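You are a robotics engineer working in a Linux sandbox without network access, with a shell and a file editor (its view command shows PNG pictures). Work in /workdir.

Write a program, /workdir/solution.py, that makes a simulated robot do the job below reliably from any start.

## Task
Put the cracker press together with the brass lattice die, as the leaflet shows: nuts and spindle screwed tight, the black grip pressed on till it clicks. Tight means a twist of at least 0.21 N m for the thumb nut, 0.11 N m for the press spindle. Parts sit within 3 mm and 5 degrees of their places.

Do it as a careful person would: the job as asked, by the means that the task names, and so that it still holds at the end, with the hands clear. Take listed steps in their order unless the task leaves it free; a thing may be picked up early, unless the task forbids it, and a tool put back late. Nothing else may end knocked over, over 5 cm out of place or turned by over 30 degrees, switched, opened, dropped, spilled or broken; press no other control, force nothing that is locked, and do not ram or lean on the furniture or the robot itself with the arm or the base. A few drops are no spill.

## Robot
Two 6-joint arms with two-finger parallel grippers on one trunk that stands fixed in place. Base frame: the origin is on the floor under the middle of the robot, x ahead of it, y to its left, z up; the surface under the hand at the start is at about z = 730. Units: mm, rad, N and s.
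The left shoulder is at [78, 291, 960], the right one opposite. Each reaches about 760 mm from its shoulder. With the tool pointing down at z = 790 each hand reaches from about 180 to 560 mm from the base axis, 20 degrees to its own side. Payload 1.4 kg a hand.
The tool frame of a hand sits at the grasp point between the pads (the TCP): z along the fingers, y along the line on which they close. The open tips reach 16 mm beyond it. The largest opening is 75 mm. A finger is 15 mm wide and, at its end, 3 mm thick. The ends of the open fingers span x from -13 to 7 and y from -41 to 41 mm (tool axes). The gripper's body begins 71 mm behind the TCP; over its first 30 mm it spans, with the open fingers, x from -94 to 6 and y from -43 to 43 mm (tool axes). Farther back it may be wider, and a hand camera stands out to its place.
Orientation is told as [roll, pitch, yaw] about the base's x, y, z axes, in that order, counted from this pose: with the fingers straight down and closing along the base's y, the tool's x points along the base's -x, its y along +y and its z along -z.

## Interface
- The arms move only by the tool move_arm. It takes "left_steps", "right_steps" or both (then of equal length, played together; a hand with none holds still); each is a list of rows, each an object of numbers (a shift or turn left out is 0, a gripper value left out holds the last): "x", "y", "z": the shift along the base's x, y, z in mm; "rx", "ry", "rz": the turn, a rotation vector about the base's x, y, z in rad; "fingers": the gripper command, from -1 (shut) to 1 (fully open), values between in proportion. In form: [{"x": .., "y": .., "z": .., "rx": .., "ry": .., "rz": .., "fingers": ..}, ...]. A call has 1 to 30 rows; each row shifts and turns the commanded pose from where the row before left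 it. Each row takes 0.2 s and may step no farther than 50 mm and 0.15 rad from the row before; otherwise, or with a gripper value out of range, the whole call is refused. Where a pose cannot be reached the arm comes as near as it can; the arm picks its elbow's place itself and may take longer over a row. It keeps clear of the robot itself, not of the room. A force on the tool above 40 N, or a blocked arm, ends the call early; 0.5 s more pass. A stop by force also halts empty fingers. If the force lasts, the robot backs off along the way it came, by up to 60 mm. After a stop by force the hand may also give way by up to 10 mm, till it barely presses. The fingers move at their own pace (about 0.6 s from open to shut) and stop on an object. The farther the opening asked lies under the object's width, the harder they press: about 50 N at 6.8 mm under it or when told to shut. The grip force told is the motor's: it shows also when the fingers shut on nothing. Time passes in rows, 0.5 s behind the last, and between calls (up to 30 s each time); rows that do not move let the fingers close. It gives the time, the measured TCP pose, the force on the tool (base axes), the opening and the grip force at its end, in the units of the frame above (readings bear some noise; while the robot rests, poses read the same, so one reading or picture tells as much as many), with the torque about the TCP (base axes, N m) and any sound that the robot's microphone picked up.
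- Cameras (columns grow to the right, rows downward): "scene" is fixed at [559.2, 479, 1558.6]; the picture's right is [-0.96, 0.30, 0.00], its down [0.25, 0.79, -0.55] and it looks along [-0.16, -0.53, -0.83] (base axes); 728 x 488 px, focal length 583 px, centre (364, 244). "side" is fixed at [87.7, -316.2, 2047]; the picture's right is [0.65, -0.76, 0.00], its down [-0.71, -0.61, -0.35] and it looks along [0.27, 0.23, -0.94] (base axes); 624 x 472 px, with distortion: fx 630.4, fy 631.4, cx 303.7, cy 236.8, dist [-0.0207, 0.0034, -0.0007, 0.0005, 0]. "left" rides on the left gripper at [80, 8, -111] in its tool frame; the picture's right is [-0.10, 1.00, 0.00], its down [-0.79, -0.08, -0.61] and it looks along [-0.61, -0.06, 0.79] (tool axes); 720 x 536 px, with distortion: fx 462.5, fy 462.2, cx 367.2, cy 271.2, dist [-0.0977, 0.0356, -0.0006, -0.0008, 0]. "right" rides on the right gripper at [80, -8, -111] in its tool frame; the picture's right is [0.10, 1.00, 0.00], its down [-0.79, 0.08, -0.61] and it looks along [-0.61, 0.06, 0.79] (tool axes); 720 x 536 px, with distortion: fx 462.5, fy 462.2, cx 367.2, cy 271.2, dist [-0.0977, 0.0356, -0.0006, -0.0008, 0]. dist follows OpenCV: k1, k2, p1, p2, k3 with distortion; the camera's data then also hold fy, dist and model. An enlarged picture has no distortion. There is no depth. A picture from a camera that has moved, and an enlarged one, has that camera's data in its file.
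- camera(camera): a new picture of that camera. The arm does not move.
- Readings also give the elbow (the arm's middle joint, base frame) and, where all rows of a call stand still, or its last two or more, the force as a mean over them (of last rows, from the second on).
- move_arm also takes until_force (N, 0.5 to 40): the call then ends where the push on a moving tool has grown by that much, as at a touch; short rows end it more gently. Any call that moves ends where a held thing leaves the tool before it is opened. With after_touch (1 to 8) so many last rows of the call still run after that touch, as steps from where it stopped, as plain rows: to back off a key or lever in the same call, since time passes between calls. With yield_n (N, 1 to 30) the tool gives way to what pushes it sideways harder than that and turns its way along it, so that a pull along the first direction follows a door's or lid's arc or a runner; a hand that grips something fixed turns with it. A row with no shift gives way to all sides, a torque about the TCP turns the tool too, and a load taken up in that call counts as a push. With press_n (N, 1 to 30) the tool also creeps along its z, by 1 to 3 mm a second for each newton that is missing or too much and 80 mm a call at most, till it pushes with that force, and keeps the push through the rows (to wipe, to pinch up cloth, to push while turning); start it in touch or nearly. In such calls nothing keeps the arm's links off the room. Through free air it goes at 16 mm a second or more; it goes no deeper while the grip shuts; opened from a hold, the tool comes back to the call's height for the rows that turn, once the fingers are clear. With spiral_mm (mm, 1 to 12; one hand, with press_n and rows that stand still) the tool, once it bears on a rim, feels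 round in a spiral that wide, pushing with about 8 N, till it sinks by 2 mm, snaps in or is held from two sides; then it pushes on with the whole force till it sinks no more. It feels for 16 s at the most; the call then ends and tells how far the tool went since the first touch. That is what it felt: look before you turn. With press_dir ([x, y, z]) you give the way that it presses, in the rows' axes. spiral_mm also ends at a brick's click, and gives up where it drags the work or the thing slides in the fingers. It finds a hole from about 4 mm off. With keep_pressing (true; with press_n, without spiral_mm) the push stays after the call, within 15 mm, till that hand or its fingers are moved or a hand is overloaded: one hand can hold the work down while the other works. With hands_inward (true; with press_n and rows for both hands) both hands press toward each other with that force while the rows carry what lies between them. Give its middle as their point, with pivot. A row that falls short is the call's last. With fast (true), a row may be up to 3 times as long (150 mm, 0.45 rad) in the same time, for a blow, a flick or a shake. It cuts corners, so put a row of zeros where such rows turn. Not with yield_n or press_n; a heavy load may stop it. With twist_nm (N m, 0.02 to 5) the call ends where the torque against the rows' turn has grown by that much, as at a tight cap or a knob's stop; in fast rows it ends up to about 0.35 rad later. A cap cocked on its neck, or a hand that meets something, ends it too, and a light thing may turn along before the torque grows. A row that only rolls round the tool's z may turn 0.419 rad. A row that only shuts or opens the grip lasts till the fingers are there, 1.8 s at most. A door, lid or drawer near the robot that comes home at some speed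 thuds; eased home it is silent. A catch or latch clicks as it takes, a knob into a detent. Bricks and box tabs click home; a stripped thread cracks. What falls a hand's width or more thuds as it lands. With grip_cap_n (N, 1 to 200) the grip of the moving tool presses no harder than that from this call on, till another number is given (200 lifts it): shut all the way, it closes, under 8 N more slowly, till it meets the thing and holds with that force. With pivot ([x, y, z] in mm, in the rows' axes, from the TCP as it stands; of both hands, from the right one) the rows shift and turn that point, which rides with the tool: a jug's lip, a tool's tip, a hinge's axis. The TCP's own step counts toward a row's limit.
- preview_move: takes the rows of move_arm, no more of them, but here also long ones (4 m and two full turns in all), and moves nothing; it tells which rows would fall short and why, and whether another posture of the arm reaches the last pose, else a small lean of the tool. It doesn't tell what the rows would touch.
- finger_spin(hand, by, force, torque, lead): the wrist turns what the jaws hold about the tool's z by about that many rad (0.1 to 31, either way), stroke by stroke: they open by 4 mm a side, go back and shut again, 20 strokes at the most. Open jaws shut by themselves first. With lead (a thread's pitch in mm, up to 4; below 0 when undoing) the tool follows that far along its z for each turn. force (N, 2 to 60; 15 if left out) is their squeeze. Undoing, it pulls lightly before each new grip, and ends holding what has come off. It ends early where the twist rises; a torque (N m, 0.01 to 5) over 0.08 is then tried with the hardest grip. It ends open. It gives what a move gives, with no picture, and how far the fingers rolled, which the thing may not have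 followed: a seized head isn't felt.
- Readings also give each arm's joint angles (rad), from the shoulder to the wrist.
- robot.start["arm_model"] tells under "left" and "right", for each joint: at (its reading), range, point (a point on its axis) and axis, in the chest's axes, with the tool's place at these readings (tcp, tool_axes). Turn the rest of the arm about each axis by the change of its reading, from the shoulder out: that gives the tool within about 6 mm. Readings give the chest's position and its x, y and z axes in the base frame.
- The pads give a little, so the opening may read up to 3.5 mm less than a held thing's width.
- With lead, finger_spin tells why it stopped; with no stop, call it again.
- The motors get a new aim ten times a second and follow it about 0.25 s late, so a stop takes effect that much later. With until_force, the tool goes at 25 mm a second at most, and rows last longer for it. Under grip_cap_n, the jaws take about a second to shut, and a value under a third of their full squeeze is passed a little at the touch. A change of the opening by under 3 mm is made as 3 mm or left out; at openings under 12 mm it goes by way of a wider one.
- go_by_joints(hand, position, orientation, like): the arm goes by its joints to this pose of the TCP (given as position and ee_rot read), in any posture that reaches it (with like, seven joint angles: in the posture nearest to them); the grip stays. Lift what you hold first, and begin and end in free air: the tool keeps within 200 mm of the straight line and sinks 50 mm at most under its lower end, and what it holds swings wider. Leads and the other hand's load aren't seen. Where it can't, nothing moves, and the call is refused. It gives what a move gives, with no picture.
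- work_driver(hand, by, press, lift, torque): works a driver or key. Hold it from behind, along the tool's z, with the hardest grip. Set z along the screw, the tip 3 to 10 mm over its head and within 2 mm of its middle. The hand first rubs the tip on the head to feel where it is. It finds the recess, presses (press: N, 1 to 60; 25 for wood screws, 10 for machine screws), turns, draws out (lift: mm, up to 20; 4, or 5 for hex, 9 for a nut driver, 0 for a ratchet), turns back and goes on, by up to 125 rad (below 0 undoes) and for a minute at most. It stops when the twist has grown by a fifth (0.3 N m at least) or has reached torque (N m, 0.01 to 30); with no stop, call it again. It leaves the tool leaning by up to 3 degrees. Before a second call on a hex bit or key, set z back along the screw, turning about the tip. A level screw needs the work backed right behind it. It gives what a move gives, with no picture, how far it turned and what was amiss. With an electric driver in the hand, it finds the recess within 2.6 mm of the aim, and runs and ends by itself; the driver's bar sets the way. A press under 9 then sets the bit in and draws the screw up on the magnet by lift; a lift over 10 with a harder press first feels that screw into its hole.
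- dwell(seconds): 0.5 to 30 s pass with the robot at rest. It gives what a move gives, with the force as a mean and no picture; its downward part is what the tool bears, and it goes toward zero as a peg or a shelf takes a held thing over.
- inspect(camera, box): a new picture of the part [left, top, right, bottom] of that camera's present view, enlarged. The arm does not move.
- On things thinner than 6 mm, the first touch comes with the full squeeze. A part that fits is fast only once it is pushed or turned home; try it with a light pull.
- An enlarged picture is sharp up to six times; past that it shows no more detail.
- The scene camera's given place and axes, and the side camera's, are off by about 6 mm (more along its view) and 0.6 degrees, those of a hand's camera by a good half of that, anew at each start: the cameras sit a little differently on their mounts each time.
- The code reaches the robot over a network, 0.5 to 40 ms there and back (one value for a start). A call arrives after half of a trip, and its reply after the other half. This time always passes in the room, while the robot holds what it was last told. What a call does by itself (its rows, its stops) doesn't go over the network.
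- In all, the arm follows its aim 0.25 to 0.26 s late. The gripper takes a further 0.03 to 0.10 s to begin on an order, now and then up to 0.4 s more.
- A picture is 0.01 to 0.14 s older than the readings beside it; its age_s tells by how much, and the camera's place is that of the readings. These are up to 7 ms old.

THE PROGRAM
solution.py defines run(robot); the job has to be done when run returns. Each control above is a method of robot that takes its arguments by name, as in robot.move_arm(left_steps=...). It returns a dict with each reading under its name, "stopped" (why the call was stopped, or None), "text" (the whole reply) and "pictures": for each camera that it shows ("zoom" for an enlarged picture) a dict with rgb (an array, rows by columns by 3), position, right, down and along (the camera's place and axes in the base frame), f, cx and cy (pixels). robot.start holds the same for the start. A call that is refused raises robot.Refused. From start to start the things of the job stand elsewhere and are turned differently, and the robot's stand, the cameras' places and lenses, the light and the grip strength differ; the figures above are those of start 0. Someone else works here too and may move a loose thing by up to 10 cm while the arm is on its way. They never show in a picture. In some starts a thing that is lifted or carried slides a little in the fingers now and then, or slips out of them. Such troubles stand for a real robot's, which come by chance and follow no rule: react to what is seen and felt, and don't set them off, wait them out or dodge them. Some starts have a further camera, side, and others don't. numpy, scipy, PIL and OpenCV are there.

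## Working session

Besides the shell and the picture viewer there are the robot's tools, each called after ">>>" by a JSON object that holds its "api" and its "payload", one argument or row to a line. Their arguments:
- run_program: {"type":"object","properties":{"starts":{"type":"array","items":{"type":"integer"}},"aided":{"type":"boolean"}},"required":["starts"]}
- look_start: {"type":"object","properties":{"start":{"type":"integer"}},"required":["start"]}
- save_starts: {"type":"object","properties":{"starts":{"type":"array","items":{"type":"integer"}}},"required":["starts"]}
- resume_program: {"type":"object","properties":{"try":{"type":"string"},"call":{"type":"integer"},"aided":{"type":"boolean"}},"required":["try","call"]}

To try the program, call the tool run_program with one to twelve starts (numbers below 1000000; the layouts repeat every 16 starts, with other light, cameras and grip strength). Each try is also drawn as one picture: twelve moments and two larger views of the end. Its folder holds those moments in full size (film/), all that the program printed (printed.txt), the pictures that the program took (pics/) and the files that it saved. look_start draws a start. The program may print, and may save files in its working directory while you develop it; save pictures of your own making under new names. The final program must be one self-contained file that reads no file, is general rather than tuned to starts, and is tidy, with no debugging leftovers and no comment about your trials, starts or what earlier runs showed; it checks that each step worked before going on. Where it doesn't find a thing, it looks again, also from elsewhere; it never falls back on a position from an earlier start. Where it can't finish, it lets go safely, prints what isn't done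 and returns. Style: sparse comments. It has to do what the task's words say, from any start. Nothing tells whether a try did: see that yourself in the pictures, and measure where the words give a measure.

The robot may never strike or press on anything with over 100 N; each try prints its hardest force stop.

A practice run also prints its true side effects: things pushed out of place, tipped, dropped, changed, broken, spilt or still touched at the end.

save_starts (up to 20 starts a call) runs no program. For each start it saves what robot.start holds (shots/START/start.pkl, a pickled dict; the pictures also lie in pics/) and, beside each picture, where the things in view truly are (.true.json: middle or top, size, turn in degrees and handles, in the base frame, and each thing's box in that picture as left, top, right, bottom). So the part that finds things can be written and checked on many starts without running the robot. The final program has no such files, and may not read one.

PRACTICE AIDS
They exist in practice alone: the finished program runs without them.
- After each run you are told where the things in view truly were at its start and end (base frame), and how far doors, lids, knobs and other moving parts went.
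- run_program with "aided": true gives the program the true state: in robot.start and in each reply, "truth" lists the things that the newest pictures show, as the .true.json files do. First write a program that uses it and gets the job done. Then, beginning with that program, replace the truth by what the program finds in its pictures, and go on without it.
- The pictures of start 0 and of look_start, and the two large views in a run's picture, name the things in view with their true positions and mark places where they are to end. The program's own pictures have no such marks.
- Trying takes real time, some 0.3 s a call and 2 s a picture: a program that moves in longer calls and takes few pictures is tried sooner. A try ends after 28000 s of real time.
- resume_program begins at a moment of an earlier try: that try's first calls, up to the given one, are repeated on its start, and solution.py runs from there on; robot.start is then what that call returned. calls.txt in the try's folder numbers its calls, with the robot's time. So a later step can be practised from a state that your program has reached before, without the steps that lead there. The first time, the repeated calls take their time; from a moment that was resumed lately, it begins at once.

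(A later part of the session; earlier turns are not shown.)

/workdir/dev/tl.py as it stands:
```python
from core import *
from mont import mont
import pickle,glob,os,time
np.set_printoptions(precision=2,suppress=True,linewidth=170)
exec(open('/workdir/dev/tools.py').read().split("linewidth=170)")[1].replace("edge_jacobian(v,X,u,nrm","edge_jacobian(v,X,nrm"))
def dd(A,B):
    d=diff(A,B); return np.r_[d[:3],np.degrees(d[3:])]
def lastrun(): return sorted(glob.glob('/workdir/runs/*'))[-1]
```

```bash
cd /workdir; cat src/e_find.py
```

```text
# ---------------------------------------------------------------- finding things

NEAR = [(-130, 90), (-100, 260), (60, 250), (100, 90)]
FAR = [(-130, 0), (-100, 380), (80, 380), (110, 0)]


def seek_stand(view, doubt):
    """Where the stand seems to be, going by its red body and then by its edges: pose and score."""
    red = cv2.GaussianBlur(view.red().astype(np.float32), (0, 0), 2)
    red[[0, -1]] = red[:, [0, -1]] = 0
    body = np.vstack([s.skin(30) for s in STAND[:4]]) * (0.92, 0.95, 1)
    places = np.array([(x, y, BOARD) for x in range(300, 720, 12) for y in range(-330, 340, 12)])
    guesses = []
    for yaw in np.arange(-pi / 2, pi / 2, pi / 12):
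        share = sample(red, view.pixel(places[:, None] + apply(spin(yaw), body))).mean(1)
        guesses.append((share.max(), shift(*places[share.argmax()]) @ spin(yaw)))
    guesses.sort(key=lambda g: -g[0])
    found = [locate(view, STAND, T, doubt + spread(8, 8, 0, 0, 0, 0.08))[:2] for _, T in guesses[:3]]
    return max(found, key=lambda f: f[1])


def stood(view, T):
    """The upright pose on the board that a pose seen with some error stands for."""
    x, y, _ = view.on_level(view.pixel(apply(T, 60 * UP)), BOARD + 60)[0]
    return shift(x, y, BOARD) @ spin(wrap(atan2(T[1, 0], T[0, 0]), pi))


def square(half, step=2.5):
    g = np.arange(-half, half, step)
    return np.stack(np.meshgrid(g, g, [0], indexing="ij"), -1).reshape(-1, 3)


def rest(kind, tilt, yaw=0.0, level=0.0):
    """A part's pose with its middle over the origin and its lowest point at the level."""
    T = spin(yaw) @ tip(tilt) @ shift(*-kind.middle)
    return shift(z=level - apply(T, kind.cloud)[:, 2].min()) @ T


@lru_cache(maxsize=None)
def rests(kind, odd=False):
    """How a part usually lies, or else how it may when it has fallen over or off the board."""
    def ways(tilt, level):
        if kind is YOKE:
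            return [rest(kind, 0, a, level) for a in np.arange(18) * pi / 18 if tilt == 0]
        n = 1 if tilt in (0, pi) else 16 if kind.lies else 10
        return [rest(kind, tilt, a, level) for a in np.arange(n) * 2 * pi / n]

    if not odd:
        return ways(kind.lies, 0)
    places = [(t, z) for t in (0, pi / 2, pi) for z in (0, TABLE - BOARD) if (t, z) != (kind.lies, 0)]
    return [T for t, z in places + [(0.6, TABLE - BOARD)] * (kind is NUT) for T in ways(t, z)]


def likeness(kind, tints):
    miss = np.minimum(tints, (9, 0.9, 0.7)) - np.array(kind.tint)
    return np.exp(-0.5 * ((miss / (0.45, 0.22, 0.24)) ** 2).sum(-1))


class Survey:
    """Finds parts by how their edges and colours agree over several views."""

    def __init__(self, views, centre, known):
        self.views, self.centre, self.known = views, centre, list(known)
        for v in views:
            v.flow = packed(np.dstack([2 * cv2.GaussianBlur(v.grain, (0, 0), 2), np.ones((v.h, v.w), np.float32)]))
            v.flow[v.covered() > 0] = v.flow[[0, -1]] = v.flow[:, [0, -1]] = 0
            v.busy = packed(cv2.GaussianBlur(norm(v.grain, axis=2), (0, 0), 2))
            del v.grain
            for thing in known:
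                self.mask(v, thing)
            r, g, b = cv2.split(np.log(cv2.GaussianBlur(v.rgb, (0, 0), 1).astype(np.float32) + 6))
            tints = np.dstack([g, r - g, g - b])
            board = (v.flow[..., 2] > 0) & (v.paint([slab(160, 290, -1, 0, x=-20)], shift(*centre)) > 0)
            v.tints = packed(tints - np.median(tints[board if board.sum() > 3000 else v.covered() == 0][::7], axis=0))

    @staticmethod
    def mask(view, thing):
        view.flow[cv2.dilate(view.paint(thing.kind.shape, thing.T), np.ones((7, 7))) > 0] = 0

    def share(self, view, thing):
        """How much of a thing the view has in sight."""
        X = apply(thing.T, thing.kind.core)
        return sample(view.flow, view.pixel(X))[:, 2].mean() * (norm(X[0] - view.eye) < 560)

    def best_views(self, thing, n):
        def merit(v):
            return self.share(v, thing) ** 2 * v.f[0] / norm(v.eye - thing.middle)
        return sorted((v for v in self.views if self.share(v, thing) > 0.5), key=merit)[:-n - 1:-1]

    def votes(self, views, kind, T, offsets):
        """How well a part's edges agree with the views, for each shift from a pose."""
        total, mid = np.zeros((len(offsets), 2)), apply(T, kind.middle)
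        for v in views:
            X, uv, normal = bare_edges(v, kind.shape + kind.marks, T, 7)
            X, uv, normal = (a[np.linspace(0, len(X) - 1, 64).astype(int)] for a in (X, uv, normal))
            J = pixel_jacobian(v, np.vstack([X, mid]), mid)
            U = (offsets @ (J[:-1] - J[-1])[..., :3].reshape(-1, 3).T).reshape(len(offsets), -1, 2)
            U += uv - v.pixel(mid) + v.pixel(mid + offsets)[:, None]
            weights = np.zeros((len(X), 3, 2), np.float32)
            weights[:, :2, 0], weights[:, 2, 1] = doubled(normal), 1
            total += sample(v.flow, U).reshape(len(offsets), -1) @ weights.reshape(-1, 2) / len(X)
        return total[:, 0] / (total[:, 1] + 0.1 * len(views) + 0.05)

    def chart(self, kind, odd, tile):
        """Where in a square a part may lie: by its edges if it can lie only one way, else by its colour."""
        T, offsets = shift(*tile) @ rests(kind)[0], square(60)
        X = apply(T, kind.middle) + offsets - 4 * odd * UP
        views = [v for v in self.views if norm(X.mean(0) - v.eye) < 540 and sample(v.flow, v.pixel(X[::37]))[:, 2].mean() > 0.08]
        if not odd and len(rests(kind)) == 1:
            return self.votes(views, kind, T, offsets).reshape(48, 48)
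        total, weight = np.zeros(len(X)), 0.5
        for v in views:
            uv = v.pixel(X)
            free = sample(v.flow, uv)[:, 2]
            total, weight = total + free * sample(v.busy, uv) * likeness(kind, sample(v.tints, uv)), weight + free
        return (total / weight).reshape(48, 48)

    def places(self, kind, odd):
        xs, ys = (-140, -20, 100), range(-300 - 120 * odd, 301, 120)
        chart = np.block([[self.chart(kind, odd, self.centre + (x, y, 0)) for y in ys] for x in xs])
        if odd or len(rests(kind)) > 1:
            chart = cv2.GaussianBlur(chart, (0, 0), kind.size / 11)
        peaks = np.argwhere((chart == cv2.dilate(chart, np.ones((13, 13)))) & (chart > 0.4 * chart.max()))
        peaks = sorted(peaks, key=lambda p: -chart[tuple(p)])[:6]
        return [self.centre + (xs[0] - 60 + 2.5 * i, ys[0] - 60 + 2.5 * j, 0) for i, j in peaks]

    def pin(self, kind, poses, reach):
        """The likeliest of some poses, each within reach of where it is given, as a thing with its merit."""
        views, offsets, found = self.best_views(Thing(kind, poses[0]), 5), square(reach), []
        if not views:
            return Thing(kind, poses[0], 0)
        for T in poses:
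            votes = self.votes(views, kind, T, offsets)
            found.append((votes.max(), shift(*offsets[votes.argmax()]) @ T))
        found.sort(key=lambda f: -f[0])
        thing = max((self.polish(views, kind, T) for vote, T in found[:3] if vote >= found[0][0] - 0.2), key=lambda t: t.merit)
        if kind is SPINDLE and threaded_end(views, thing.T) > 0:
            thing = self.polish(views, kind, thing.T @ shift(z=63) @ tip(pi))
        tints = [np.median(sample(v.tints, v.pixel(apply(thing.T, kind.core))), axis=0) for v in views]
        thing.merit *= likeness(kind, np.median(tints, axis=0)) ** 0.5
        return thing

    def polish(self, views, kind, T):
        """Climb to the best agreement by small turns about the part's middle."""
        upright, mid = abs(float(T[2, 2])), shift(*kind.middle)
        askew = 0.1 < upright < 0.99
        axes = [UP] * (upright < 0.99 or kind in (YOKE, GRIP)) + [np.cross(UP, T[:3, 2])] * askew
        offsets, vote = np.vstack([square(2.1, 1) + z * UP for z in ((-1.5, 0, 1.5) if askew else (0,))]), 0
        for step in (0.3, 0.15, 0.08, 0.04, 0.02):
            for w in [0 * UP] + [s * step * axis for axis in axes for s in (1, -1)]:
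                trial = nudge(T @ mid, np.r_[0, 0, 0, w]) @ inv(mid)
                votes = self.votes(views, kind, trial, offsets)
                if votes.max() > vote:
                    vote, T = votes.max(), shift(*offsets[votes.argmax()]) @ trial
        others = [(t.kind.shape, t.T) for t in self.known if norm(t.middle - T[:3, 3]) < 220]
        outline_found = np.median([fit([v], kind.shape, T, spread(1.5, 1.5, 1, 0.02, 0.02, 0.03), (3, 2, 1.5, 1), others)[1]
                                   for v in views[:3]])
        return Thing(kind, T, np.sqrt(vote * outline_found))

    def search(self, kind):
        best = Thing(kind, np.eye(4), 0)
        for odd in (False, True):
            poses = rests(kind) + rests(kind, True) * odd
            for place in self.places(kind, odd):
                thing = self.pin(kind, [shift(*place) @ T for T in poses], 6 if len(poses) == 1 else 0.45 * kind.size)
                thing.merit *= 0.85 if odd else 1
                if thing.merit > best.merit and not any(thing.overlaps(t) for t in self.known):
                    best = thing
            if best.merit > 1.35 * kind.least:
                break
        if best.merit > kind.least:
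            self.note(best)
            return best

    def note(self, thing):
        self.known.append(thing)
        for v in self.views:
            self.mask(v, thing)


def threaded_end(views, T):
    """Below 0 if the spindle's lower end is the one that shows stripes across it."""
    stripes = []
    for z0 in (6.5, 44.5):
        steps = []
        for v in views:
            x, y, _ = apply(inv(T), v.eye)
            X = apply(T, [[(5.8 * cos(a), 5.8 * sin(a), z) for z in z0 + np.arange(0, 11.5, 0.5)]
                          for a in atan2(y, x) + np.linspace(-0.7, 0.7, 5)])
            shown = ~hidden(SPINDLE.shape[1:2], T, X.reshape(-1, 3), v.eye, -1.5).reshape(X.shape[:2])
            shown &= sample(v.flow, v.pixel(X))[..., 2] > 0.5
            tone = sample(v.tone, v.pixel(X)).mean(2)
            steps += list(abs(2 * tone[:, 3:-3] - tone[:, :-6] - tone[:, 6:])[shown[:, :-6] & shown[:, 6:]])
        stripes.append(np.median(steps) if len(steps) > 20 else 4.0)
    return np.log((stripes[1] + 0.5) / (stripes[0] + 0.5))


class Finder(Cell):
    """Keeps track of the stand and the loose parts."""

    stale = False

    @property
    def missing(self):
        return list((Counter(PARTS) - Counter(t.kind.plain for t in self.things)).elements())

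    def find_stand(self):
        def pictures():
            fixed = [c for c in ("scene", "side") if c in self.robot.start["pictures"]]
            if self.stand is None:
                yield from (View(self.robot.start["pictures"][c]) for c in fixed)
            for arm in self.arms:
                self.park(arm)
            yield from (View(self.call("camera", camera=c)["pictures"][c]) for c in fixed)
            for arm in self.arms:
                self.travel(arm, PARK * (-1, 1, 1, 1, 1, 1))
                yield arm.look()
                self.park(arm)

        for view in pictures():
            T, score = seek_stand(view, spread(4, 4, 8, 0.01, 0.01, 0.01))
            P("stand", round(score, 2), stood(view, T)[:3, 3])  # DEV
            if score > (0.5 if self.fixed[2:] else 0.6):
                return stood(view, T)
        raise Trouble("the stand is nowhere to be seen")

    def check_stand(self):
        """Take new bearings if a hand does not see the stand where it should."""
        def sighted(arm):
            stops = [(apply(self.stand, 90 * UP), swing, 30, 310) for swing in (0, 35, -35)]
            return any(view.anchored > 0.55 for stop in stops for view in self.tour(arm, [stop]))

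        if not all(map(sighted, self.arms)):
            was, self.stand = self.stand, self.find_stand()
            for thing in self.fixed:
                if thing.kind is not LEAFLET:
                    thing.T = self.stand @ inv(was) @ thing.T
            for arm in self.arms:
                arm.forget()
                self.calibrate(arm)

    def anchor(self, arm, view, *others):
        """Correct the arm's errors by how the view shows the stand."""
        yoked = any(t.kind is YOKE for t in self.fixed)
        hiding = self.around(self.stand, *[t for t in self.fixed if t.kind in (FRAME, YOKE)])
        return arm.anchor(view, YOKED if yoked else STAND, self.stand, hiding + list(others))

    def peer(self, arm, target, swing, tilt, distance, thing=None):
        """Look at a point, from a side that is swung so far from the arm's own."""
        x, y, _ = target - arm.chain.base
        self.face(arm, target, atan2(y, x) + rad(swing), rad(tilt), distance, thing)
        view = arm.look()
        view.anchored = self.anchor(arm, view)
        view.__dict__.pop("grain", None)
        return view

    def tour(self, arm, stops):
        views = []
        self.park(self.other(arm))
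        for stop in stops:
            with suppress(NoWay):
                views.append(self.peer(arm, *stop))
        return views

    def calibrate(self, arm):
        for _ in range(3):
            views = self.tour(arm, [(apply(self.stand, 90 * UP), *way) for way in
                                    ((0, 20, 330), (35, 35, 300), (-35, 35, 300), (0, 50, 270), (0, 10, 270))])
            P("calibrate", arm.side, np.round([v.anchored for v in views], 2), np.degrees(arm.x[OFFSET]), arm.x[BASE])  # DEV
            good = [v for v in views if v.anchored > (0.52 if self.fixed[2:] else 0.6)]
            if len(good) >= 3:
                return good
            arm.forget()
        raise Trouble(f"the {arm.side} hand cannot make out the stand")

    def survey(self, views=()):
        """Find all parts that are still loose, looking from more places while one is missing."""
        views, before = list(views), [Thing(t.kind.plain, t.T, t.merit) for t in self.loose if t.merit]
        for swing, spots in ((0, NEAR), (35, NEAR + FAR), (-35, NEAR + FAR)):
            for arm in self.arms:
                views += self.tour(arm, [(self.centre + (x, -arm.chain.s * y, 10), swing, 5, 310) for x, y in spots])
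            survey = Survey(views, self.centre, self.fixed)
            self.loose = [t for t in before if self.still_there(survey, t)]
            for thing in self.loose:
                survey.note(thing)
            self.loose += [t for t in map(survey.search, self.missing) if t]
            P("survey", [(t.kind.name[-6:], round(float(t.merit), 2), *self.where(t)) for t in self.loose])  # DEV
            self.stash("survey", (self.stand, self.fixed, self.loose, [v.lean() for v in views]))  # DEV
            if not self.missing:
                break
        self.stale = False

    @staticmethod
    def still_there(survey, thing):
        if not survey.best_views(thing, 1):
            return True
        seen = survey.pin(thing.kind, [thing.T], 5)
        thing.T = seen.T
        return seen.merit > 0.8 * thing.kind.least

    def find(self, kind):
        if self.stale:
            self.survey()
        things = [t for t in self.loose if t.kind is kind]
        if not things:
            raise Trouble(f"the {kind.name} is nowhere to be seen")
        return things

    def examine(self, arm, thing):
        """Look at a loose part from close by, mend its pose and see that its neighbours are still there."""
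        kind, tricky = thing.kind, thing.kind in (NUT, SPINDLE) or float(thing.T[2, 2]) < 0.99
        ways = ((35, 15), (-35, 15), (0, -5)) if tricky else ((0, 5),)
        views = self.tour(arm, [(thing.middle, swing, tilt, 250 + thing.kind.height / 2, thing) for swing, tilt in ways])
        poses = [thing.T] + [shift(*thing.middle[:2], BOARD) @ T for T in rests(kind) + rests(kind, True)] * tricky
        seen = Survey(views, self.centre, [t for t in self.things if t is not thing]).pin(kind, poses, 8)
        gone = [t for t in self.loose if t is not thing and any(self.missed(v, t) for v in views)]
        P("examine", kind.name, round(seen.merit, 2), self.where(seen), "gone", [t.kind.name for t in gone])  # DEV
        self.stash("examine", (self.stand, self.fixed, [seen] + self.loose, [v.lean() for v in views]))  # DEV
        gone += [thing] * bool(views and seen.merit < 0.8 * kind.least)
        if gone:
            self.lose(*gone)
        thing.T, thing.examined = seen.T, True

    @staticmethod
    def lose(*things):
        for thing in things:
            thing.merit = 0
        raise Trouble(f"the {things[-1].kind.name} is not where it was")

    def missed(self, view, thing):
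        """Whether a thing should show plainly in a view and does not."""
        shape, others = thing.kind.shape, self.around(thing.T, thing)
        if norm(view.eye - thing.middle) > 420:
            return False
        if len(visible_edges(view, shape, thing.T, others)[0]) < 0.85 * len(bare_edges(view, shape, thing.T, 4)[0]):
            return False
        return locate(view, shape, thing.T, spread(2.5, 2.5, 1, 0.03, 0.03, 0.08), others, 2)[1] < 0.2

    def stash(self, name, data):  # DEV
        import dbg  # DEV
        dbg.stash(f"s{self.robot.n:04d}_{name}", *data)  # DEV

    def where(self, thing):  # DEV
        return [int(x) for x in np.round(thing.middle - self.centre)] + [int(np.degrees(lean(thing.T)))]  # DEV
```

```bash
cd /workdir; cat tmp/e4.py; ls runs | tail -8; cut -c1-170 runs/036*/log.txt | head -70
```

```text
import os; os.environ['OPENBLAS_NUM_THREADS']='1'
from dbg import *
import traceback,dbg
np.set_printoptions(precision=2,suppress=True,linewidth=200)
def curve(j,kind,y,plan):
    seat,thing=j.seat(kind,y),j.mounted(kind,y); thing.T=seat.copy(); arm,tools=j.come_to(thing,seat); tools=tools[:28]; last=None
    for cap,way,dz,depth,o in plan:
        qs=[arm.joints_for(shift(z=dz)@T@shift(z=depth)) for T in tools]; path=qs[::way]
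        if last is not None and last!=way or last is None and way<0: arm.follow(path[::-2],())
        last=way; arm.follow([path[0]]*2,()); e=dd(arm.tool,arm.tool_at(path[0]))[:3]; arm.fingers(0,grip_cap_n=cap); g=arm.reading('gripper_force'); gap=arm.gap; s=''
        try: arm.follow(path[1:],-.5*UP,**o)
        except Stopped: s='STOP'
        tz=arm.reading('torque')[2]; F=arm.reading('wrist_force'); g2=arm.gap
        k=int(np.argmin(norm(np.array(path)-arm.q,axis=1))); arm.fingers(kind.width+14); arm.follow(path[k::-2]+[path[0]],()); arm.look()
        t=j.robot.screws(0); t=t[-1][2] if kind is SPINDLE else t[1 if y>0 else 2][1]
        P(kind.name[-3:],way,dz,depth,o.get('twist_nm'),'g',g,gap,g2,'tz',tz,k,s,'yaw',t,j.robot.truth['press yoke']['yaw'],j.heard); j.heard.clear()
    j.leave(arm); j.park(arm)
def run(robot):
    cv2.setNumThreads(1); j,_=restore(robot,'/workdir/runs/029_start46/ck_17.pkl')
    try:
        thing=j.mounted(GRIP); _,arm,tool,_=j.plan(thing,j.seat(GRIP)); j.take(arm,thing,tool); j.put_back(arm)
        curve(j,NUT,ROD,[(44,1,1,2,{})]*4+[(200,1,1,2,{})]*3)
        curve(j,NUT,-ROD,[(44,1,1,2,{})]*4+[(200,1,1,2,{})]*4+[(200,-1,1,2,{})]*5+[(20,1,1,2,{})]*3+[(30,1,1,2,{})]*3+[(44,1,1,2,{})]*3+[(200,1,1,2,{})]*2)
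        curve(j,NUT,ROD,[(200,1,1,2,{})]*2)
    except Exception: P(traceback.format_exc())
029_start46
030_start39
031_start39
032_start46
033_start46
034_start46
035_start46
036_start46
  seen grip 0.56 [ 1.05  1.35 -0.73 -0.05  0.13 -3.25]
  at [-0.04 -0.37  0.87 -0.05 -0.21 -0.15]
  seen grip 0.7 [ 0.82 -0.61 -0.01  0.01  0.08 -0.8 ]
  at [-0.43  0.57 -0.01  0.   -0.05 -0.18]
  gap grip 52.7 56.3
  load grip 0.77 0.77 0.6 [-0.14  0.92  0.41  0.48  0.11 -0.07] 52.7
  load grip 0.71 0.71 0 [ 0.07  0.37  0.21  0.12 -0.06  0.12] 52.7
sweep left 31 57.00000000000001
  gauge thumb nut 0.68 0.42 [ 0.16 -0.01  0.38] count 0.0 [('yoke', 925.0, 0), (938.0, -116.0, 0), (938.0, -26.0, 0), ('sp', 938.0, 174.0, 0)]
nut 1 1 2 None g 42.1 28.6 28.4 tz 0.5 27  yaw -116.0 -90.0 []
nut 1 1 2 None g 43.6 28.6 28.4 tz 0.54 27  yaw -116.0 -90.0 []
nut 1 1 2 None g 41.7 28.6 28.4 tz 0.54 27  yaw -115.0 -90.0 []
nut 1 1 2 None g 41.9 28.6 28.6 tz 0.54 27  yaw -115.0 -90.0 []
nut 1 1 2 None g 56.3 28.4 28.4 tz 0.75 27  yaw -116.0 -90.0 []
nut 1 1 2 None g 56.2 28.6 28.4 tz 0.88 27  yaw -116.0 -91.0 []
nut 1 1 2 None g 42.7 0.0 0.0 tz 0.09 27  yaw -116.0 -91.0 []
sweep right 31 57.00000000000001
  gauge thumb nut 0.5 0.53 [0.07 0.17 0.81] count 0.0 [('yoke', 925.0, 0), (938.0, -116.0, 0), (938.0, -26.0, 0), ('sp', 938.0, 174.0, 0)]
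nut 1 1 2 None g 44.3 29.0 28.6 tz 0.61 27  yaw -68.0 -91.0 []
nut 1 1 2 None g 43.9 28.6 28.6 tz 0.7 27  yaw -68.0 -91.0 []
nut 1 1 2 None g 40.7 28.6 28.6 tz 0.57 27  yaw -68.0 -91.0 []
nut 1 1 2 None g 40.9 28.6 28.6 tz 0.64 27  yaw -68.0 -91.0 []
nut 1 1 2 None g 56.0 28.4 28.4 tz 0.78 27  yaw -68.0 -91.0 []
nut 1 1 2 None g 55.7 28.6 28.4 tz 0.81 27  yaw -68.0 -91.0 []
nut 1 1 2 None g 56.2 28.4 28.4 tz 0.81 27  yaw -68.0 -91.0 []
nut 1 1 2 None g 56.0 28.4 28.4 tz 0.86 27  yaw -68.0 -91.0 []
nut -1 1 2 None g 55.4 28.6 28.6 tz -0.17 27  yaw -31.0 -91.0 []
nut -1 1 2 None g 56.1 28.6 28.8 tz -0.16 27  yaw -21.0 -91.0 []
nut -1 1 2 None g 55.9 28.8 27.9 tz -0.14 27  yaw 61.0 -91.0 []
nut -1 1 2 None g 56.0 28.1 27.7 tz -0.06 27  yaw 170.0 -91.0 []
nut -1 1 2 None g 55.8 27.9 27.7 tz -0.04 27  yaw -83.0 -90.0 []
nut 1 1 2 None g 14.4 31.3 29.3 tz 0.15 27  yaw -171.0 -91.0 []
   STOP 947 move_arm stopped in row 11 (right hand): the held thing left the tool; the commanded pose is now the measured one
nut 1 1 2 None g 16.6 31.5 28.4 tz 0.03 11 STOP yaw 172.0 -91.0 []
nut 1 1 2 None g 16.5 28.4 28.3 tz 0.23 27  yaw 103.0 -91.0 []
nut 1 1 2 None g 27.1 28.3 28.3 tz 0.2 27  yaw -3.0 -91.0 []
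nut 1 1 2 None g 27.1 28.3 28.1 tz 0.39 27  yaw -4.0 -91.0 []
nut 1 1 2 None g 26.8 28.1 28.1 tz 0.21 27  yaw -5.0 -91.0 []
nut 1 1 2 None g 44.0 28.1 27.9 tz 0.63 27  yaw -40.0 -91.0 []
nut 1 1 2 None g 41.4 28.1 28.1 tz 0.6 27  yaw -40.0 -91.0 []
nut 1 1 2 None g 40.8 27.9 28.1 tz 0.69 27  yaw -40.0 -92.0 []
nut 1 1 2 None g 55.6 27.7 27.9 tz 0.71 27  yaw -40.0 -92.0 []
nut 1 1 2 None g 56.5 27.9 27.7 tz 0.72 27  yaw -41.0 -92.0 []
sweep left 31 57.00000000000001
  gauge thumb nut 0.63 0.37 [0.   0.13 0.36] count 0.0 [('yoke', 925.0, 0), (938.0, -100.0, 0), (938.0, -41.0, 0), ('sp', 938.0, 173.0, 0)]
nut 1 1 2 None g 55.6 28.6 28.6 tz 0.36 27  yaw -100.0 -92.0 []
nut 1 1 2 None g 56.0 28.6 28.6 tz 0.26 27  yaw -101.0 -92.0 []
```

```bash
cd /workdir; cat tmp/whole.py tmp/t33.py build.py; cat dev/dbg.py | head -120
```

```text
import os; os.environ['OPENBLAS_NUM_THREADS']='1'
from dbg import *
import traceback
def run(robot):
    cv2.setNumThreads(1); spy=Spy(robot); job=Job(spy)
    try: job.work()
    except Exception: P(traceback.format_exc()); print(traceback.format_exc()[-600:])
    P('END',spy.n,job.now['time_s'],time.process_time()); print('t',job.now['time_s'])
from t26 import *
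import dbg,core
dbg.P=lambda *a:print('[',*a,end='] ') if a[0]=='shunt' else 0
class Fake:
    def __init__(s,st):
        s.start=pickle.load(open(f'/workdir/shots/{st%16}/start.pkl','rb')); s.n=0; s.t=0; s.bad=0
    Refused=KeyError
    def screws(s,*a): return 0
    def move_arm(s,**k):
        out={'stopped':None}
        for a in s.job.arms:
            rows=k.get(a.side+'_steps')
            if not rows: continue
            T=getattr(a,'sent',a.read)
            for r in rows:
                T=nudge(T,np.array([r.get(x,0) for x in 'x y z rx ry rz'.split()])); s.t+=.2
                if slack(a.chain.ik(T))<-0.005: s.bad+=1
                if 'fingers' in r: out[a.side+'_finger_gap']=max((r['fingers']+1)*37.5,s.width if r['fingers']<-.99 else 0)
            a.sent=T; T=a.chain.fk(a.goal); out[a.side+'_position']=T[:3,3]; out[a.side+'_ee_rot']=Rotation.from_matrix(T[:3,:3]@DOWN).as_euler('xyz'); s.t+=.5
        return out
class J(Job):
    def snap(s,*a): pass
    def stash(s,*a): pass
    def mark(s,*a): pass
    def grasp(s,arm,t,tool): s.robot.width=t.kind.width; super().grasp(arm,t,tool)
    def stroke(s,arm,t,*a,**k): s.robot.width=t.kind.width; return super().stroke(arm,t,*a,**k)[0],True
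    def shunt(s,*a): print('[shunt',end='] '); return super().shunt(*a)
    def call(s,n,**k):
        r=super().call(n,**k); s.heard.append('snap'); return r
    def face(s,arm,target,heading,tilt,distance,thing=None):
        super().face(arm,target,heading,tilt,distance,thing); T=arm.tool
        if heading==0: print('[watch',np.degrees([atan2(T[1,2],T[0,2]),acos(-T[2,2])]).round(),round(norm(apply(T,CAMERA)-target)),end='] ')
        if thing and s.sight(thing,apply(T,CAMERA))<.9: print('[sight',thing.kind.name,round(s.sight(thing,apply(T,CAMERA)),2),end='] ')
    def tour(s,arm,stops):
        v=super().tour(arm,stops)
        if len(v)<len(stops): print('[views',len(v),len(stops),end='] ')
        return v
REAL=bool(os.environ.get('REAL'))
_loc,_pin=core.locate,Survey.pin
def loc(v,sh,T,cov,*a,**k):
    if REAL: _loc(v,sh,T,cov,*a,**k)
    return T,1,cov
def pin(s,k,poses,r):
    if REAL: _pin(s,k,poses,r)
    return Thing(k,poses[0],1)
core.locate=loc; Survey.pin=pin
if not REAL:
    Survey.__init__=lambda *a:None; Arm.learn=lambda *a:1; Arm.doubt=lambda *a:0; Job.missed=lambda *a:False
def camera(s,camera):
    a=s.job.arms[camera=='right']; p=dict(s.start['pictures'][camera]); T=a.read@s.on[camera]
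    p.update(position=T[:3,3],right=T[:3,0],down=T[:3,1],along=T[:3,2]); s.t+=.1; return {'pictures':{camera:p}}
Fake.camera=camera
def mk(s,seed=0):
    rng=np.random.default_rng(s+100*seed); (x0,y0),L,_=truth(s); f=Fake(s); j=J(f); f.job=j; f.on={a.side:inv(a.read)@View(f.start['pictures'][a.side]).T for a in j.arms}
    e=np.r_[rng.normal(0,6,2),0]; st=shift(*e)@shift(x0,y0,742); j.stand=st; j.centre=st[:3,3]; j.fixed=[Thing(FRAME,st),Thing(LEAFLET,st)]
    for a in j.arms: a.x[OFFSET]=rng.normal(0,1,6)*ERROR_SIZE[OFFSET]; a.x[BASE]=e
    j.loose=[Thing(KN[t['name']],shift(*e)@truepose({'yaw':0,'tilt':0,**t})) for t in L if t['name'] in KN]+[Thing(SOCKET,st@shift(82,-151))]
    if s>=16:
        st,fixed,j.loose,_=pickle.load(open(sorted(glob.glob(f'/workdir/runs/028_start{s}/s*_survey.pkl'))[0],'rb'))
        j.stand=st; j.centre=st[:3,3]; j.fixed=fixed
        for a in j.arms: a.x[BASE]=st[:3,3]-(x0,y0,742)
    return j
if __name__=='__main__':
  for s in map(int,sys.argv[1:]):
    j=mk(s); t0=time.time(); print(s,end=' ')
    for name,step in list(j.steps())[1:]:
        try: step()
        except Trouble as e: print('FAIL',name,e,end=' '); break
        if j.robot.bad: print('[bad',name,j.robot.bad,end='] '); j.robot.bad=0
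    else:
        try: [j.park(a) for a in j.arms]
        except Trouble as e: print('FAIL park',e)
    print(len(j.loose),'cpu',round(time.time()-t0),'sim',round(j.robot.t),flush=True)
import glob,sys
def text(files): return "\n\n".join(open(f).read().strip("\n")+"\n" for f in files)
src=sorted(glob.glob('/workdir/src/[a-z]_*.py'))
open('/workdir/dev/core.py','w').write(text(src))
if len(sys.argv)>1 and sys.argv[1]=='final': open('/workdir/solution.py','w').write(__import__('re').sub(r'\n\n\n+( +)',r'\n\n\1',''.join(l for l in text(src).splitlines(True) if '# DEV' not in l)))
elif len(sys.argv)>1: open('/workdir/solution.py','w').write("import sys\nsys.path.insert(0,'/workdir/dev')\n"+open(sys.argv[1]).read())
from tl import *
import core
LOG=None
def P(*a):
    global LOG
    if LOG is None: LOG=open('log.txt','w')
    print(*a,file=LOG,flush=True)
class Spy:
    def __init__(s,robot,n=0): s.r=robot; s.Refused=robot.Refused; s.n=n; s.start=robot.start; s.truth={}; s.note(robot.start); s.rec=[]
    def note(s,r):
        for t in r.get('truth') or []:
            k=t['name']
            if k=='thumb nut': continue
            s.truth[k]=t
        if r.get('truth'):
            n=[t for t in r['truth'] if t['name']=='thumb nut']
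            s.nuts=list({tuple(t['centre']):t for t in n}.values())
    def __getattr__(s,name):
        def f(**kw):
            s.n+=1
            r=getattr(s.r,name)(**kw); s.note(r)
            if r.get('stopped'): P('   STOP',s.n,name,r['stopped'])
            return r
        return f
def tp(spy,name):
    t=spy.truth[name]; return t['centre'],t['yaw'],t['tilt']
def checkpoint(cell,name,extra=None):
    r=cell.robot; cell.robot=None; now=cell.now; cell.now={k:v for k,v in now.items() if k!='pictures'}
    pickle.dump((r.n,cell,extra),open(f'ck_{name}.pkl','wb')); cell.robot=r; cell.now=now; P('CHECKPOINT',name,r.n,'t',cell.now['time_s'])
def restore(robot,path):
    n,cell,extra=pickle.load(open(path,'rb')); cell.robot=Spy(robot,n); cell.now.update(robot.start)
    for a in cell.arms:
        if not hasattr(a,'goal'): a.goal,a.trim,a.push=a.chain.ik(a.cmd),np.zeros(6),np.zeros(6)
    return cell,extra
def keep(name,obj): pickle.dump(obj,open(name+'.pkl','wb'))
def shot(name,v,items=(),scale=1,gamma=.8): cv2.imwrite(name+'.png',draw(v,list(items),scale,None,gamma)[...,::-1])
KN=dict(zip('lattice die,star die,sealing ring,press barrel,piston,barrel collar,press yoke,thumb nut,press spindle,hand grip'.split(','),(DIE,STAR,RING,BARREL,PISTON,COLLAR,YOKE,NUT,SPINDLE,GRIP)))
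def truepose(t):
    k=KN[t['name']]
    T=shift(*t['centre'])@spin(rad(t['yaw']))
    if t['tilt']>45: T=T@spin(pi/2)@tip(pi/2)
    return T@shift(*-k.middle)
def setup(robot):
    spy=Spy(robot); c=Cell(spy); t=spy.truth['star die']['centre']
    c.stand=shift(t[0]+135,t[1]-240,742); c.things=[Thing(FRAME,c.stand),Thing(LEAFLET,c.stand),Thing(SOCKET,c.stand@shift(82,-151))]
    c.things+=[Thing(KN[t['name']],truepose(t)) for t in list(spy.truth.values())+spy.nuts if t['name'] in KN]
    for a in c.arms:
        P('fingers',a.find_fingers(robot.start['pictures'][a.side]))
    for a in c.arms: c.travel(a,PARK)
    for a in c.arms:
        target=apply(c.stand,(0,0,90)); d=target-a.chain.base; h0=atan2(d[1],d[0])
        for dh,tilt,dist in((0,20,330),(35,35,300),(-35,35,300),(0,50,260),(0,10,260)):
            q=a.joints_for(facing(target,h0+rad(dh),rad(tilt),dist))
            if slack(q)<0 or c.room(a,a.tool_at(q),75)<20: P('skip',dh,tilt); continue
            c.travel(a,q); v=a.look(); T0=v.T; s=a.anchor(v,STAND,c.stand,c.around(c.stand,c.things[0])); P(a.side,round(s,2),dd(T0,v.T))
        c.travel(a,PARK)
    return c
def box_of(view,X,margin=12):
    uv=view.pixel(X); lo,hi=uv.min(0)-margin,uv.max(0)+margin; size=np.array([view.w,view.h])
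    k=np.clip(((hi-lo)/size).max(),1/6,1); a=np.clip((lo+hi-k*size)/2,0,size*(1-k))
    return [int(x) for x in(*a,*(a+k*size))]
def pick(c,thing,seat,rise,tag=''):
    k=thing.kind; cost,a,A,B=c.plan(thing,seat,rise); P('plan',k.name,a.side,round(cost,1),np.degrees(atan2(-A[2,0],-A[2,2])))
    o=c.other(a)
    if norm(o.q-PARK)>.2: c.travel(o,PARK)
    G=inv(thing.T)@A; a.fingers(min(75,k.width+12),grip_cap_n=k.squeeze); c.travel(a,a.joints_for(shift(z=k.hover)@A))
    for i in range(2):
        v=a.look(); cov=a.doubt(v,thing.T)+spread(3,3,.1,.001,.001,.05)
        T,s,_=locate(v,k.shape,thing.T,cov,c.around(thing.T,thing)); P('  seen',round(s,2),dd(T,thing.T)); thing.T=T
        goal=shift(*(T[:3,3]-(A@inv(G))[:3,3]))@A
        if k.sides: goal=T@G
        if i==0: a.reach(goal)
        a.settle(goal,1.,tries=4); P('  at',dd(a.tool,goal))
    a.fingers(0); P('  gap',a.gap,a.reading('gripper_force')); held=inv(a.tool)@thing.T; held[1,3]-=(held@shift(z=k.pad))[1,3]
    c.things.remove(thing); a.load=Thing(k,held); a.reach(shift(z=k.hover+10)@a.tool);P('  lag',(a.goal-a.q)*1e3,'unit',a.chain.jacobian(a.q)[2]/STIFFNESS*1e3); a.P[PLAY,PLAY]+=np.diag(PLAY_SIZE**2)
    v=a.look(); z=a.look(box_of(v,apply(a.tool@held,k.cloud))); keep('hand'+tag,(v,z,held))
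    T,s,cov=locate(z,k.shape,a.tool@held,spread(1.5,1.5,1.5,.02,.02,.02)); shot('hand'+tag,z,[(k.shape,T)],2)
    P('  in hand',round(s,2),dd(inv(a.tool)@T,held),np.sqrt(np.diag(cov)),a.gap); a.load.T=inv(a.tool)@T
    return a,B@inv(G)

def seer(c,a,seat):
    k=a.load.kind
    def see(tag,save=False):
        v=a.look(); T,s,_=locate(v,k.shape,a.tool@a.load.T,spread(.7,.7,.7,.01,.01,.01)); v.covers.append((k.shape,T))
        held=inv(a.tool)@T; s2=a.anchor(v,STAND,c.stand,c.around(c.stand,c.things[0]))
        if save: shot(tag,v,[(k.shape,a.tool@held),(STAND,c.stand)],2)
        P(tag,round(s,2),round(s2,2),'held',dd(held,a.load.T)[[0,1,2,4]],'err',dd(a.tool@held,seat),'F',a.reading('wrist_force'),'lag',np.round((a.goal-a.q)*1e3))
        return v
    return see
def getv(f):
    v,items=pickle.load(open(f,'rb')); v.tone=cv2.GaussianBlur(16*np.sqrt(v.rgb.astype(np.float32)+8),(0,0),.7); return v,items
def sheet(files,cols=3,w=520,crop=None,fn='/workdir/tmp/a.png',gamma=.8):
    ims=[]
    for f in files:
        v,items=getv(f); im=draw(v,[i for i in items if any(s.lines or s.circle for s in i[0])],2,None,gamma)
        ims.append(im if crop is None else im[crop[1]*2:crop[3]*2,crop[0]*2:crop[2]*2])
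    mont(ims,cols,w,fn,[os.path.basename(f)[:-4] for f in files])
def nut_truth(c,p):
    t=min(c.robot.nuts,key=lambda t:norm(np.array(t['centre'])-p)); return t['centre'],t['yaw'],t['tilt']
def wrench(a):
    q=a.q; tau=STIFFNESS*(a.chain.ik(a.cmd)-q); return np.linalg.solve(a.chain.jacobian(q).T,tau)*(1,1,1,1e-3,1e-3,1e-3)
def retone(v):
    v.tone=cv2.GaussianBlur(16*np.sqrt(v.rgb.astype(np.float32)+8),(0,0),.7); return v
def snap(name,view,items):
    v=view.lean(); v.rgb=cv2.imencode('.jpg',v.rgb,[1,95])[1]; cov=v.covers; v.covers=[(v.gap,cov[0][1]),(75,cov[1][1])]
    names={id(k.shape):k for k in (*PARTS,FRAME)}; keep(name,(v,[(names.get(id(s),'Y'),T) for s,T in items]))
def getv(f):
    v,items=pickle.load(open(f,'rb')); v.rgb=cv2.imdecode(v.rgb,1); v.covers=[(hand_shape(g),T) for g,T in v.covers]
    return retone(v),[(YOKED if k=='Y' else k.shape,T) for k,T in items]
def _screws(s,seat):
    out=[]
    if 'press yoke' in s.truth:
        y=s.truth['press yoke']; out.append(('yoke',y['centre'][2],y.get('tilt')))
        out+=[(t['centre'][2],t.get('yaw'),t.get('tilt')) for t in sorted(getattr(s,'nuts',[]),key=lambda t:-t['centre'][1]) if t['centre'][2]>900]
        t=s.truth.get('press spindle')
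        if t and t['centre'][2]>900: out.append(('sp',t['centre'][2],t.get('yaw'),t.get('tilt')))
    return out
Spy.screws=_screws
def retone(v):
    for k in ('tone','grain'): v.__dict__.pop(k,None)
```

```bash
cd /workdir; grep -E "gauge|=====|stroke" runs/029_start46/log.txt | sed -n '9,200p' | cut -c1-185 | awk '/stroke/{n++; if($4=="True"||$3=="True")print; next}1' | head -70; ls runs/029_start46 | grep -v -E "^(v|s0|ck)"
```

```text
===== 8 start a thumb nut
===== 9 run a thumb nut down
  gauge thumb nut 0.58 0.41 [0.09 0.12 7.85] count 7.3 [('yoke', 925.0, 0), (945.0, 5.0, 0)]
  gauge thumb nut 0.65 0.36 [ 0.11 -0.15  5.93] count 5.96 [('yoke', 925.0, 0), (944.0, -19.0, 0)]
  gauge thumb nut 0.69 0.42 [ 0.11 -0.17  4.53] count 4.63 [('yoke', 925.0, 0), (943.0, -38.0, 0)]
  gauge thumb nut 0.67 0.46 [ 0.27 -0.28  3.12] count 3.29 [('yoke', 925.0, 0), (941.0, -55.0, 0)]
  gauge thumb nut 0.65 0.4 [ 0.13 -0.14  1.83] count 1.95 [('yoke', 925.0, 0), (940.0, -76.0, 0)]
  gauge thumb nut 0.7 0.61 [ 0.31 -0.4   0.77] count 0.62 [('yoke', 925.0, 0), (939.0, -93.0, 0)]
  gauge thumb nut 0.52 0.37 [ 0.07 -0.1  -0.3 ] count 0.21 [('yoke', 925.0, 0), (938.0, 150.0, 0)]
===== 10 start a thumb nut
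===== 11 run a thumb nut down
  gauge thumb nut 0.69 0.71 [-0.18 -0.19  7.66] count 7.3 [('yoke', 925.0, 0), (938.0, 150.0, 0), (945.0, -42.0, 0)]
  gauge thumb nut 0.6 0.7 [-0.06 -0.03  5.95] count 5.96 [('yoke', 925.0, 0), (938.0, 150.0, 0), (944.0, -63.0, 0)]
  gauge thumb nut 0.66 0.67 [-0.01 -0.1   4.64] count 4.63 [('yoke', 925.0, 0), (938.0, 150.0, 0), (943.0, -84.0, 0)]
  gauge thumb nut 0.64 0.7 [-0.11 -0.06  3.33] count 3.29 [('yoke', 925.0, 0), (938.0, 150.0, 0), (941.0, -100.0, 0)]
  gauge thumb nut 0.69 0.58 [-0.06 -0.13  2.06] count 1.95 [('yoke', 925.0, 0), (938.0, 150.0, 0), (940.0, -123.0, 0)]
  gauge thumb nut 0.7 0.6 [0.06 0.01 0.5 ] count 0.62 [('yoke', 925.0, 0), (938.0, 150.0, 0), (939.0, -136.0, 0)]
  gauge thumb nut 0.72 0.7 [-0.12 -0.    0.25] count 0.21 [('yoke', 925.0, 0), (938.0, 150.0, 0), (938.0, 108.0, 0)]
===== 12 tighten the thumb nuts
  gauge thumb nut 0.52 0.47 [ 0.23 -0.2   1.09] count 0.21 [('yoke', 925.0, 0), (938.0, 150.0, 0), (938.0, 108.0, 0)]
  gauge thumb nut 0.71 0.46 [ 0.22 -0.28  0.24] count 0.0 [('yoke', 925.0, 0), (938.0, 87.0, 0), (938.0, 108.0, 0)]
  gauge thumb nut 0.68 0.56 [ 0.09 -0.17 -0.06] count -0.21 [('yoke', 925.0, 0), (938.0, 27.0, 0), (938.0, 108.0, 0)]
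  gauge thumb nut 0.63 0.54 [ 0.14 -0.31 -0.51] count -0.42 [('yoke', 925.0, 0), (938.0, -31.0, 0), (938.0, 108.0, 0)]
    stroke 7 True 27.9 27.9 47.7 [ 0.03 -0.14  0.  ] [ 3.66  1.31 -0.55  0.49 -0.89 -0.73] []
  gauge thumb nut 0.74 0.54 [ 0.27 -0.28 -0.1 ] count -0.51 [('yoke', 925.0, 0), (938.0, -60.0, 0), (938.0, 108.0, 0)]
  gauge thumb nut 0.67 0.63 [0.25 0.12 0.03] count 0.21 [('yoke', 925.0, 0), (938.0, -60.0, 0), (938.0, 108.0, 0)]
  gauge thumb nut 0.62 0.61 [ 0.39  0.26 -0.01] count 0.0 [('yoke', 925.0, 0), (938.0, -59.0, 0), (938.0, 46.0, 0)]
    stroke 8 True 29.0 29.0 48.5 [ 0.15 -0.01  0.03] [ 0.93  2.58 -0.48  0.55  0.38  0.97] []
  gauge thumb nut 0.61 0.56 [-0.14 -0.06 -0.13] count -0.11 [('yoke', 925.0, 0), (938.0, -59.0, 0), (938.0, 16.0, 0)]
  gauge thumb nut 0.6 0.46 [ 0.24 -0.08  0.43] count -0.51 [('yoke', 925.0, 0), (938.0, -59.0, 0), (938.0, 16.0, 0)]
  gauge thumb nut 0.74 0.51 [ 0.13 -0.22 -0.27] count -0.72 [('yoke', 925.0, 0), (938.0, -118.0, 0), (938.0, 17.0, 0)]
    stroke 3 True 28.8 27.7 41.9 [-0.03 -0.19 -0.15] [ 2.81  1.47  2.12  0.06 -0.76  0.57] []
  gauge thumb nut 0.7 0.42 [ 0.11 -0.2  -0.25] count -0.76 [('yoke', 925.0, 0), (938.0, -118.0, 0), (938.0, 18.0, 0)]
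  gauge thumb nut 0.6 0.53 [ 0.34  0.15 -0.21] count -0.11 [('yoke', 925.0, 0), (938.0, -118.0, 0), (938.0, 18.0, 0)]
  gauge thumb nut 0.57 0.57 [ 0.38  0.21 -0.41] count -0.32 [('yoke', 925.0, 0), (938.0, -116.0, 0), (938.0, -27.0, 0)]
    stroke 0 True 29.0 29.0 49.1 [ 0.18  0.   -0.07] [ 0.19  3.27  0.89 -0.09 -0.49  0.21] []
  gauge thumb nut 0.61 0.52 [ 0.44  0.17 -0.45] count -0.32 [('yoke', 925.0, 0), (938.0, -116.0, 0), (938.0, -27.0, 0)]
===== 13 start the spindle
===== 14 run the spindle down
  gauge spindle 0.6 0.69 [ 0.15  0.27 11.3 ] count 9.3 [('yoke', 925.0, 0), (938.0, -116.0, 0), (938.0, -27.0, 0), ('sp', 948.0, 175.0, 0)]
  gauge spindle 0.56 0.58 [0.12 0.13 8.98] count 7.43 [('yoke', 925.0, 0), (938.0, -116.0, 0), (938.0, -27.0, 0), ('sp', 946.0, 149.0, 0)]
  gauge spindle 0.61 0.43 [0.12 0.19 7.27] count 5.56 [('yoke', 925.0, 0), (938.0, -116.0, 0), (938.0, -27.0, 0), ('sp', 945.0, 122.0, 0)]
  gauge spindle 0.57 0.64 [ 0.14 -0.02  5.88] count 3.69 [('yoke', 925.0, 0), (938.0, -116.0, 0), (938.0, -27.0, 0), ('sp', 943.0, 96.0, 0)]
  gauge spindle 0.56 0.51 [0.33 0.06 3.85] count 1.81 [('yoke', 925.0, 0), (938.0, -116.0, 0), (938.0, -27.0, 0), ('sp', 941.0, 69.0, 0)]
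  gauge spindle 0.55 0.5 [-0.12  0.03  1.46] count 0.31 [('yoke', 925.0, 0), (938.0, -116.0, 0), (938.0, -26.0, 0), ('sp', 939.0, 116.0, 0)]
  gauge spindle 0.6 0.51 [0.25 0.04 2.59] count 0.31 [('yoke', 925.0, 0), (938.0, -116.0, 0), (938.0, -26.0, 0), ('sp', 939.0, 116.0, 0)]
===== 15 tighten the spindle
  gauge spindle 0.64 0.67 [ 0.1  -0.13  1.87] count 0.31 [('yoke', 925.0, 0), (938.0, -116.0, 0), (938.0, -26.0, 0), ('sp', 939.0, 116.0, 0)]
  gauge spindle 0.54 0.49 [0.11 0.21 1.86] count 0.02 [('yoke', 925.0, 0), (938.0, -116.0, 0), (938.0, -26.0, 0), ('sp', 939.0, 55.0, 0)]
  gauge spindle 0.63 0.5 [0.28 0.11 1.8 ] count -0.27 [('yoke', 925.0, 0), (938.0, -116.0, 0), (938.0, -26.0, 0), ('sp', 939.0, -6.0, 0)]
  gauge spindle 0.6 0.52 [0.24 0.02 1.05] count -0.57 [('yoke', 925.0, 0), (938.0, -116.0, 0), (938.0, -26.0, 0), ('sp', 939.0, -67.0, 0)]
  gauge spindle 0.65 0.51 [0.31 0.15 1.33] count -0.86 [('yoke', 925.0, 0), (938.0, -116.0, 0), (938.0, -26.0, 0), ('sp', 938.0, -128.0, 0)]
    stroke 14 True 27.4 27.4 26.5 [ 0.17 -0.04 -0.02] [ 1.09  1.67  0.46  0.28 -0.33 -1.54] []
  gauge spindle 0.58 0.52 [0.2  0.02 0.7 ] count -1.13 [('yoke', 925.0, 0), (938.0, -116.0, 0), (938.0, -26.0, 0), ('sp', 938.0, 174.0, 0)]
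===== 16 put the grip on
===== 17 press the grip home
calls.txt
film
film.png
log.txt
pics
printed.txt
solution.py
```

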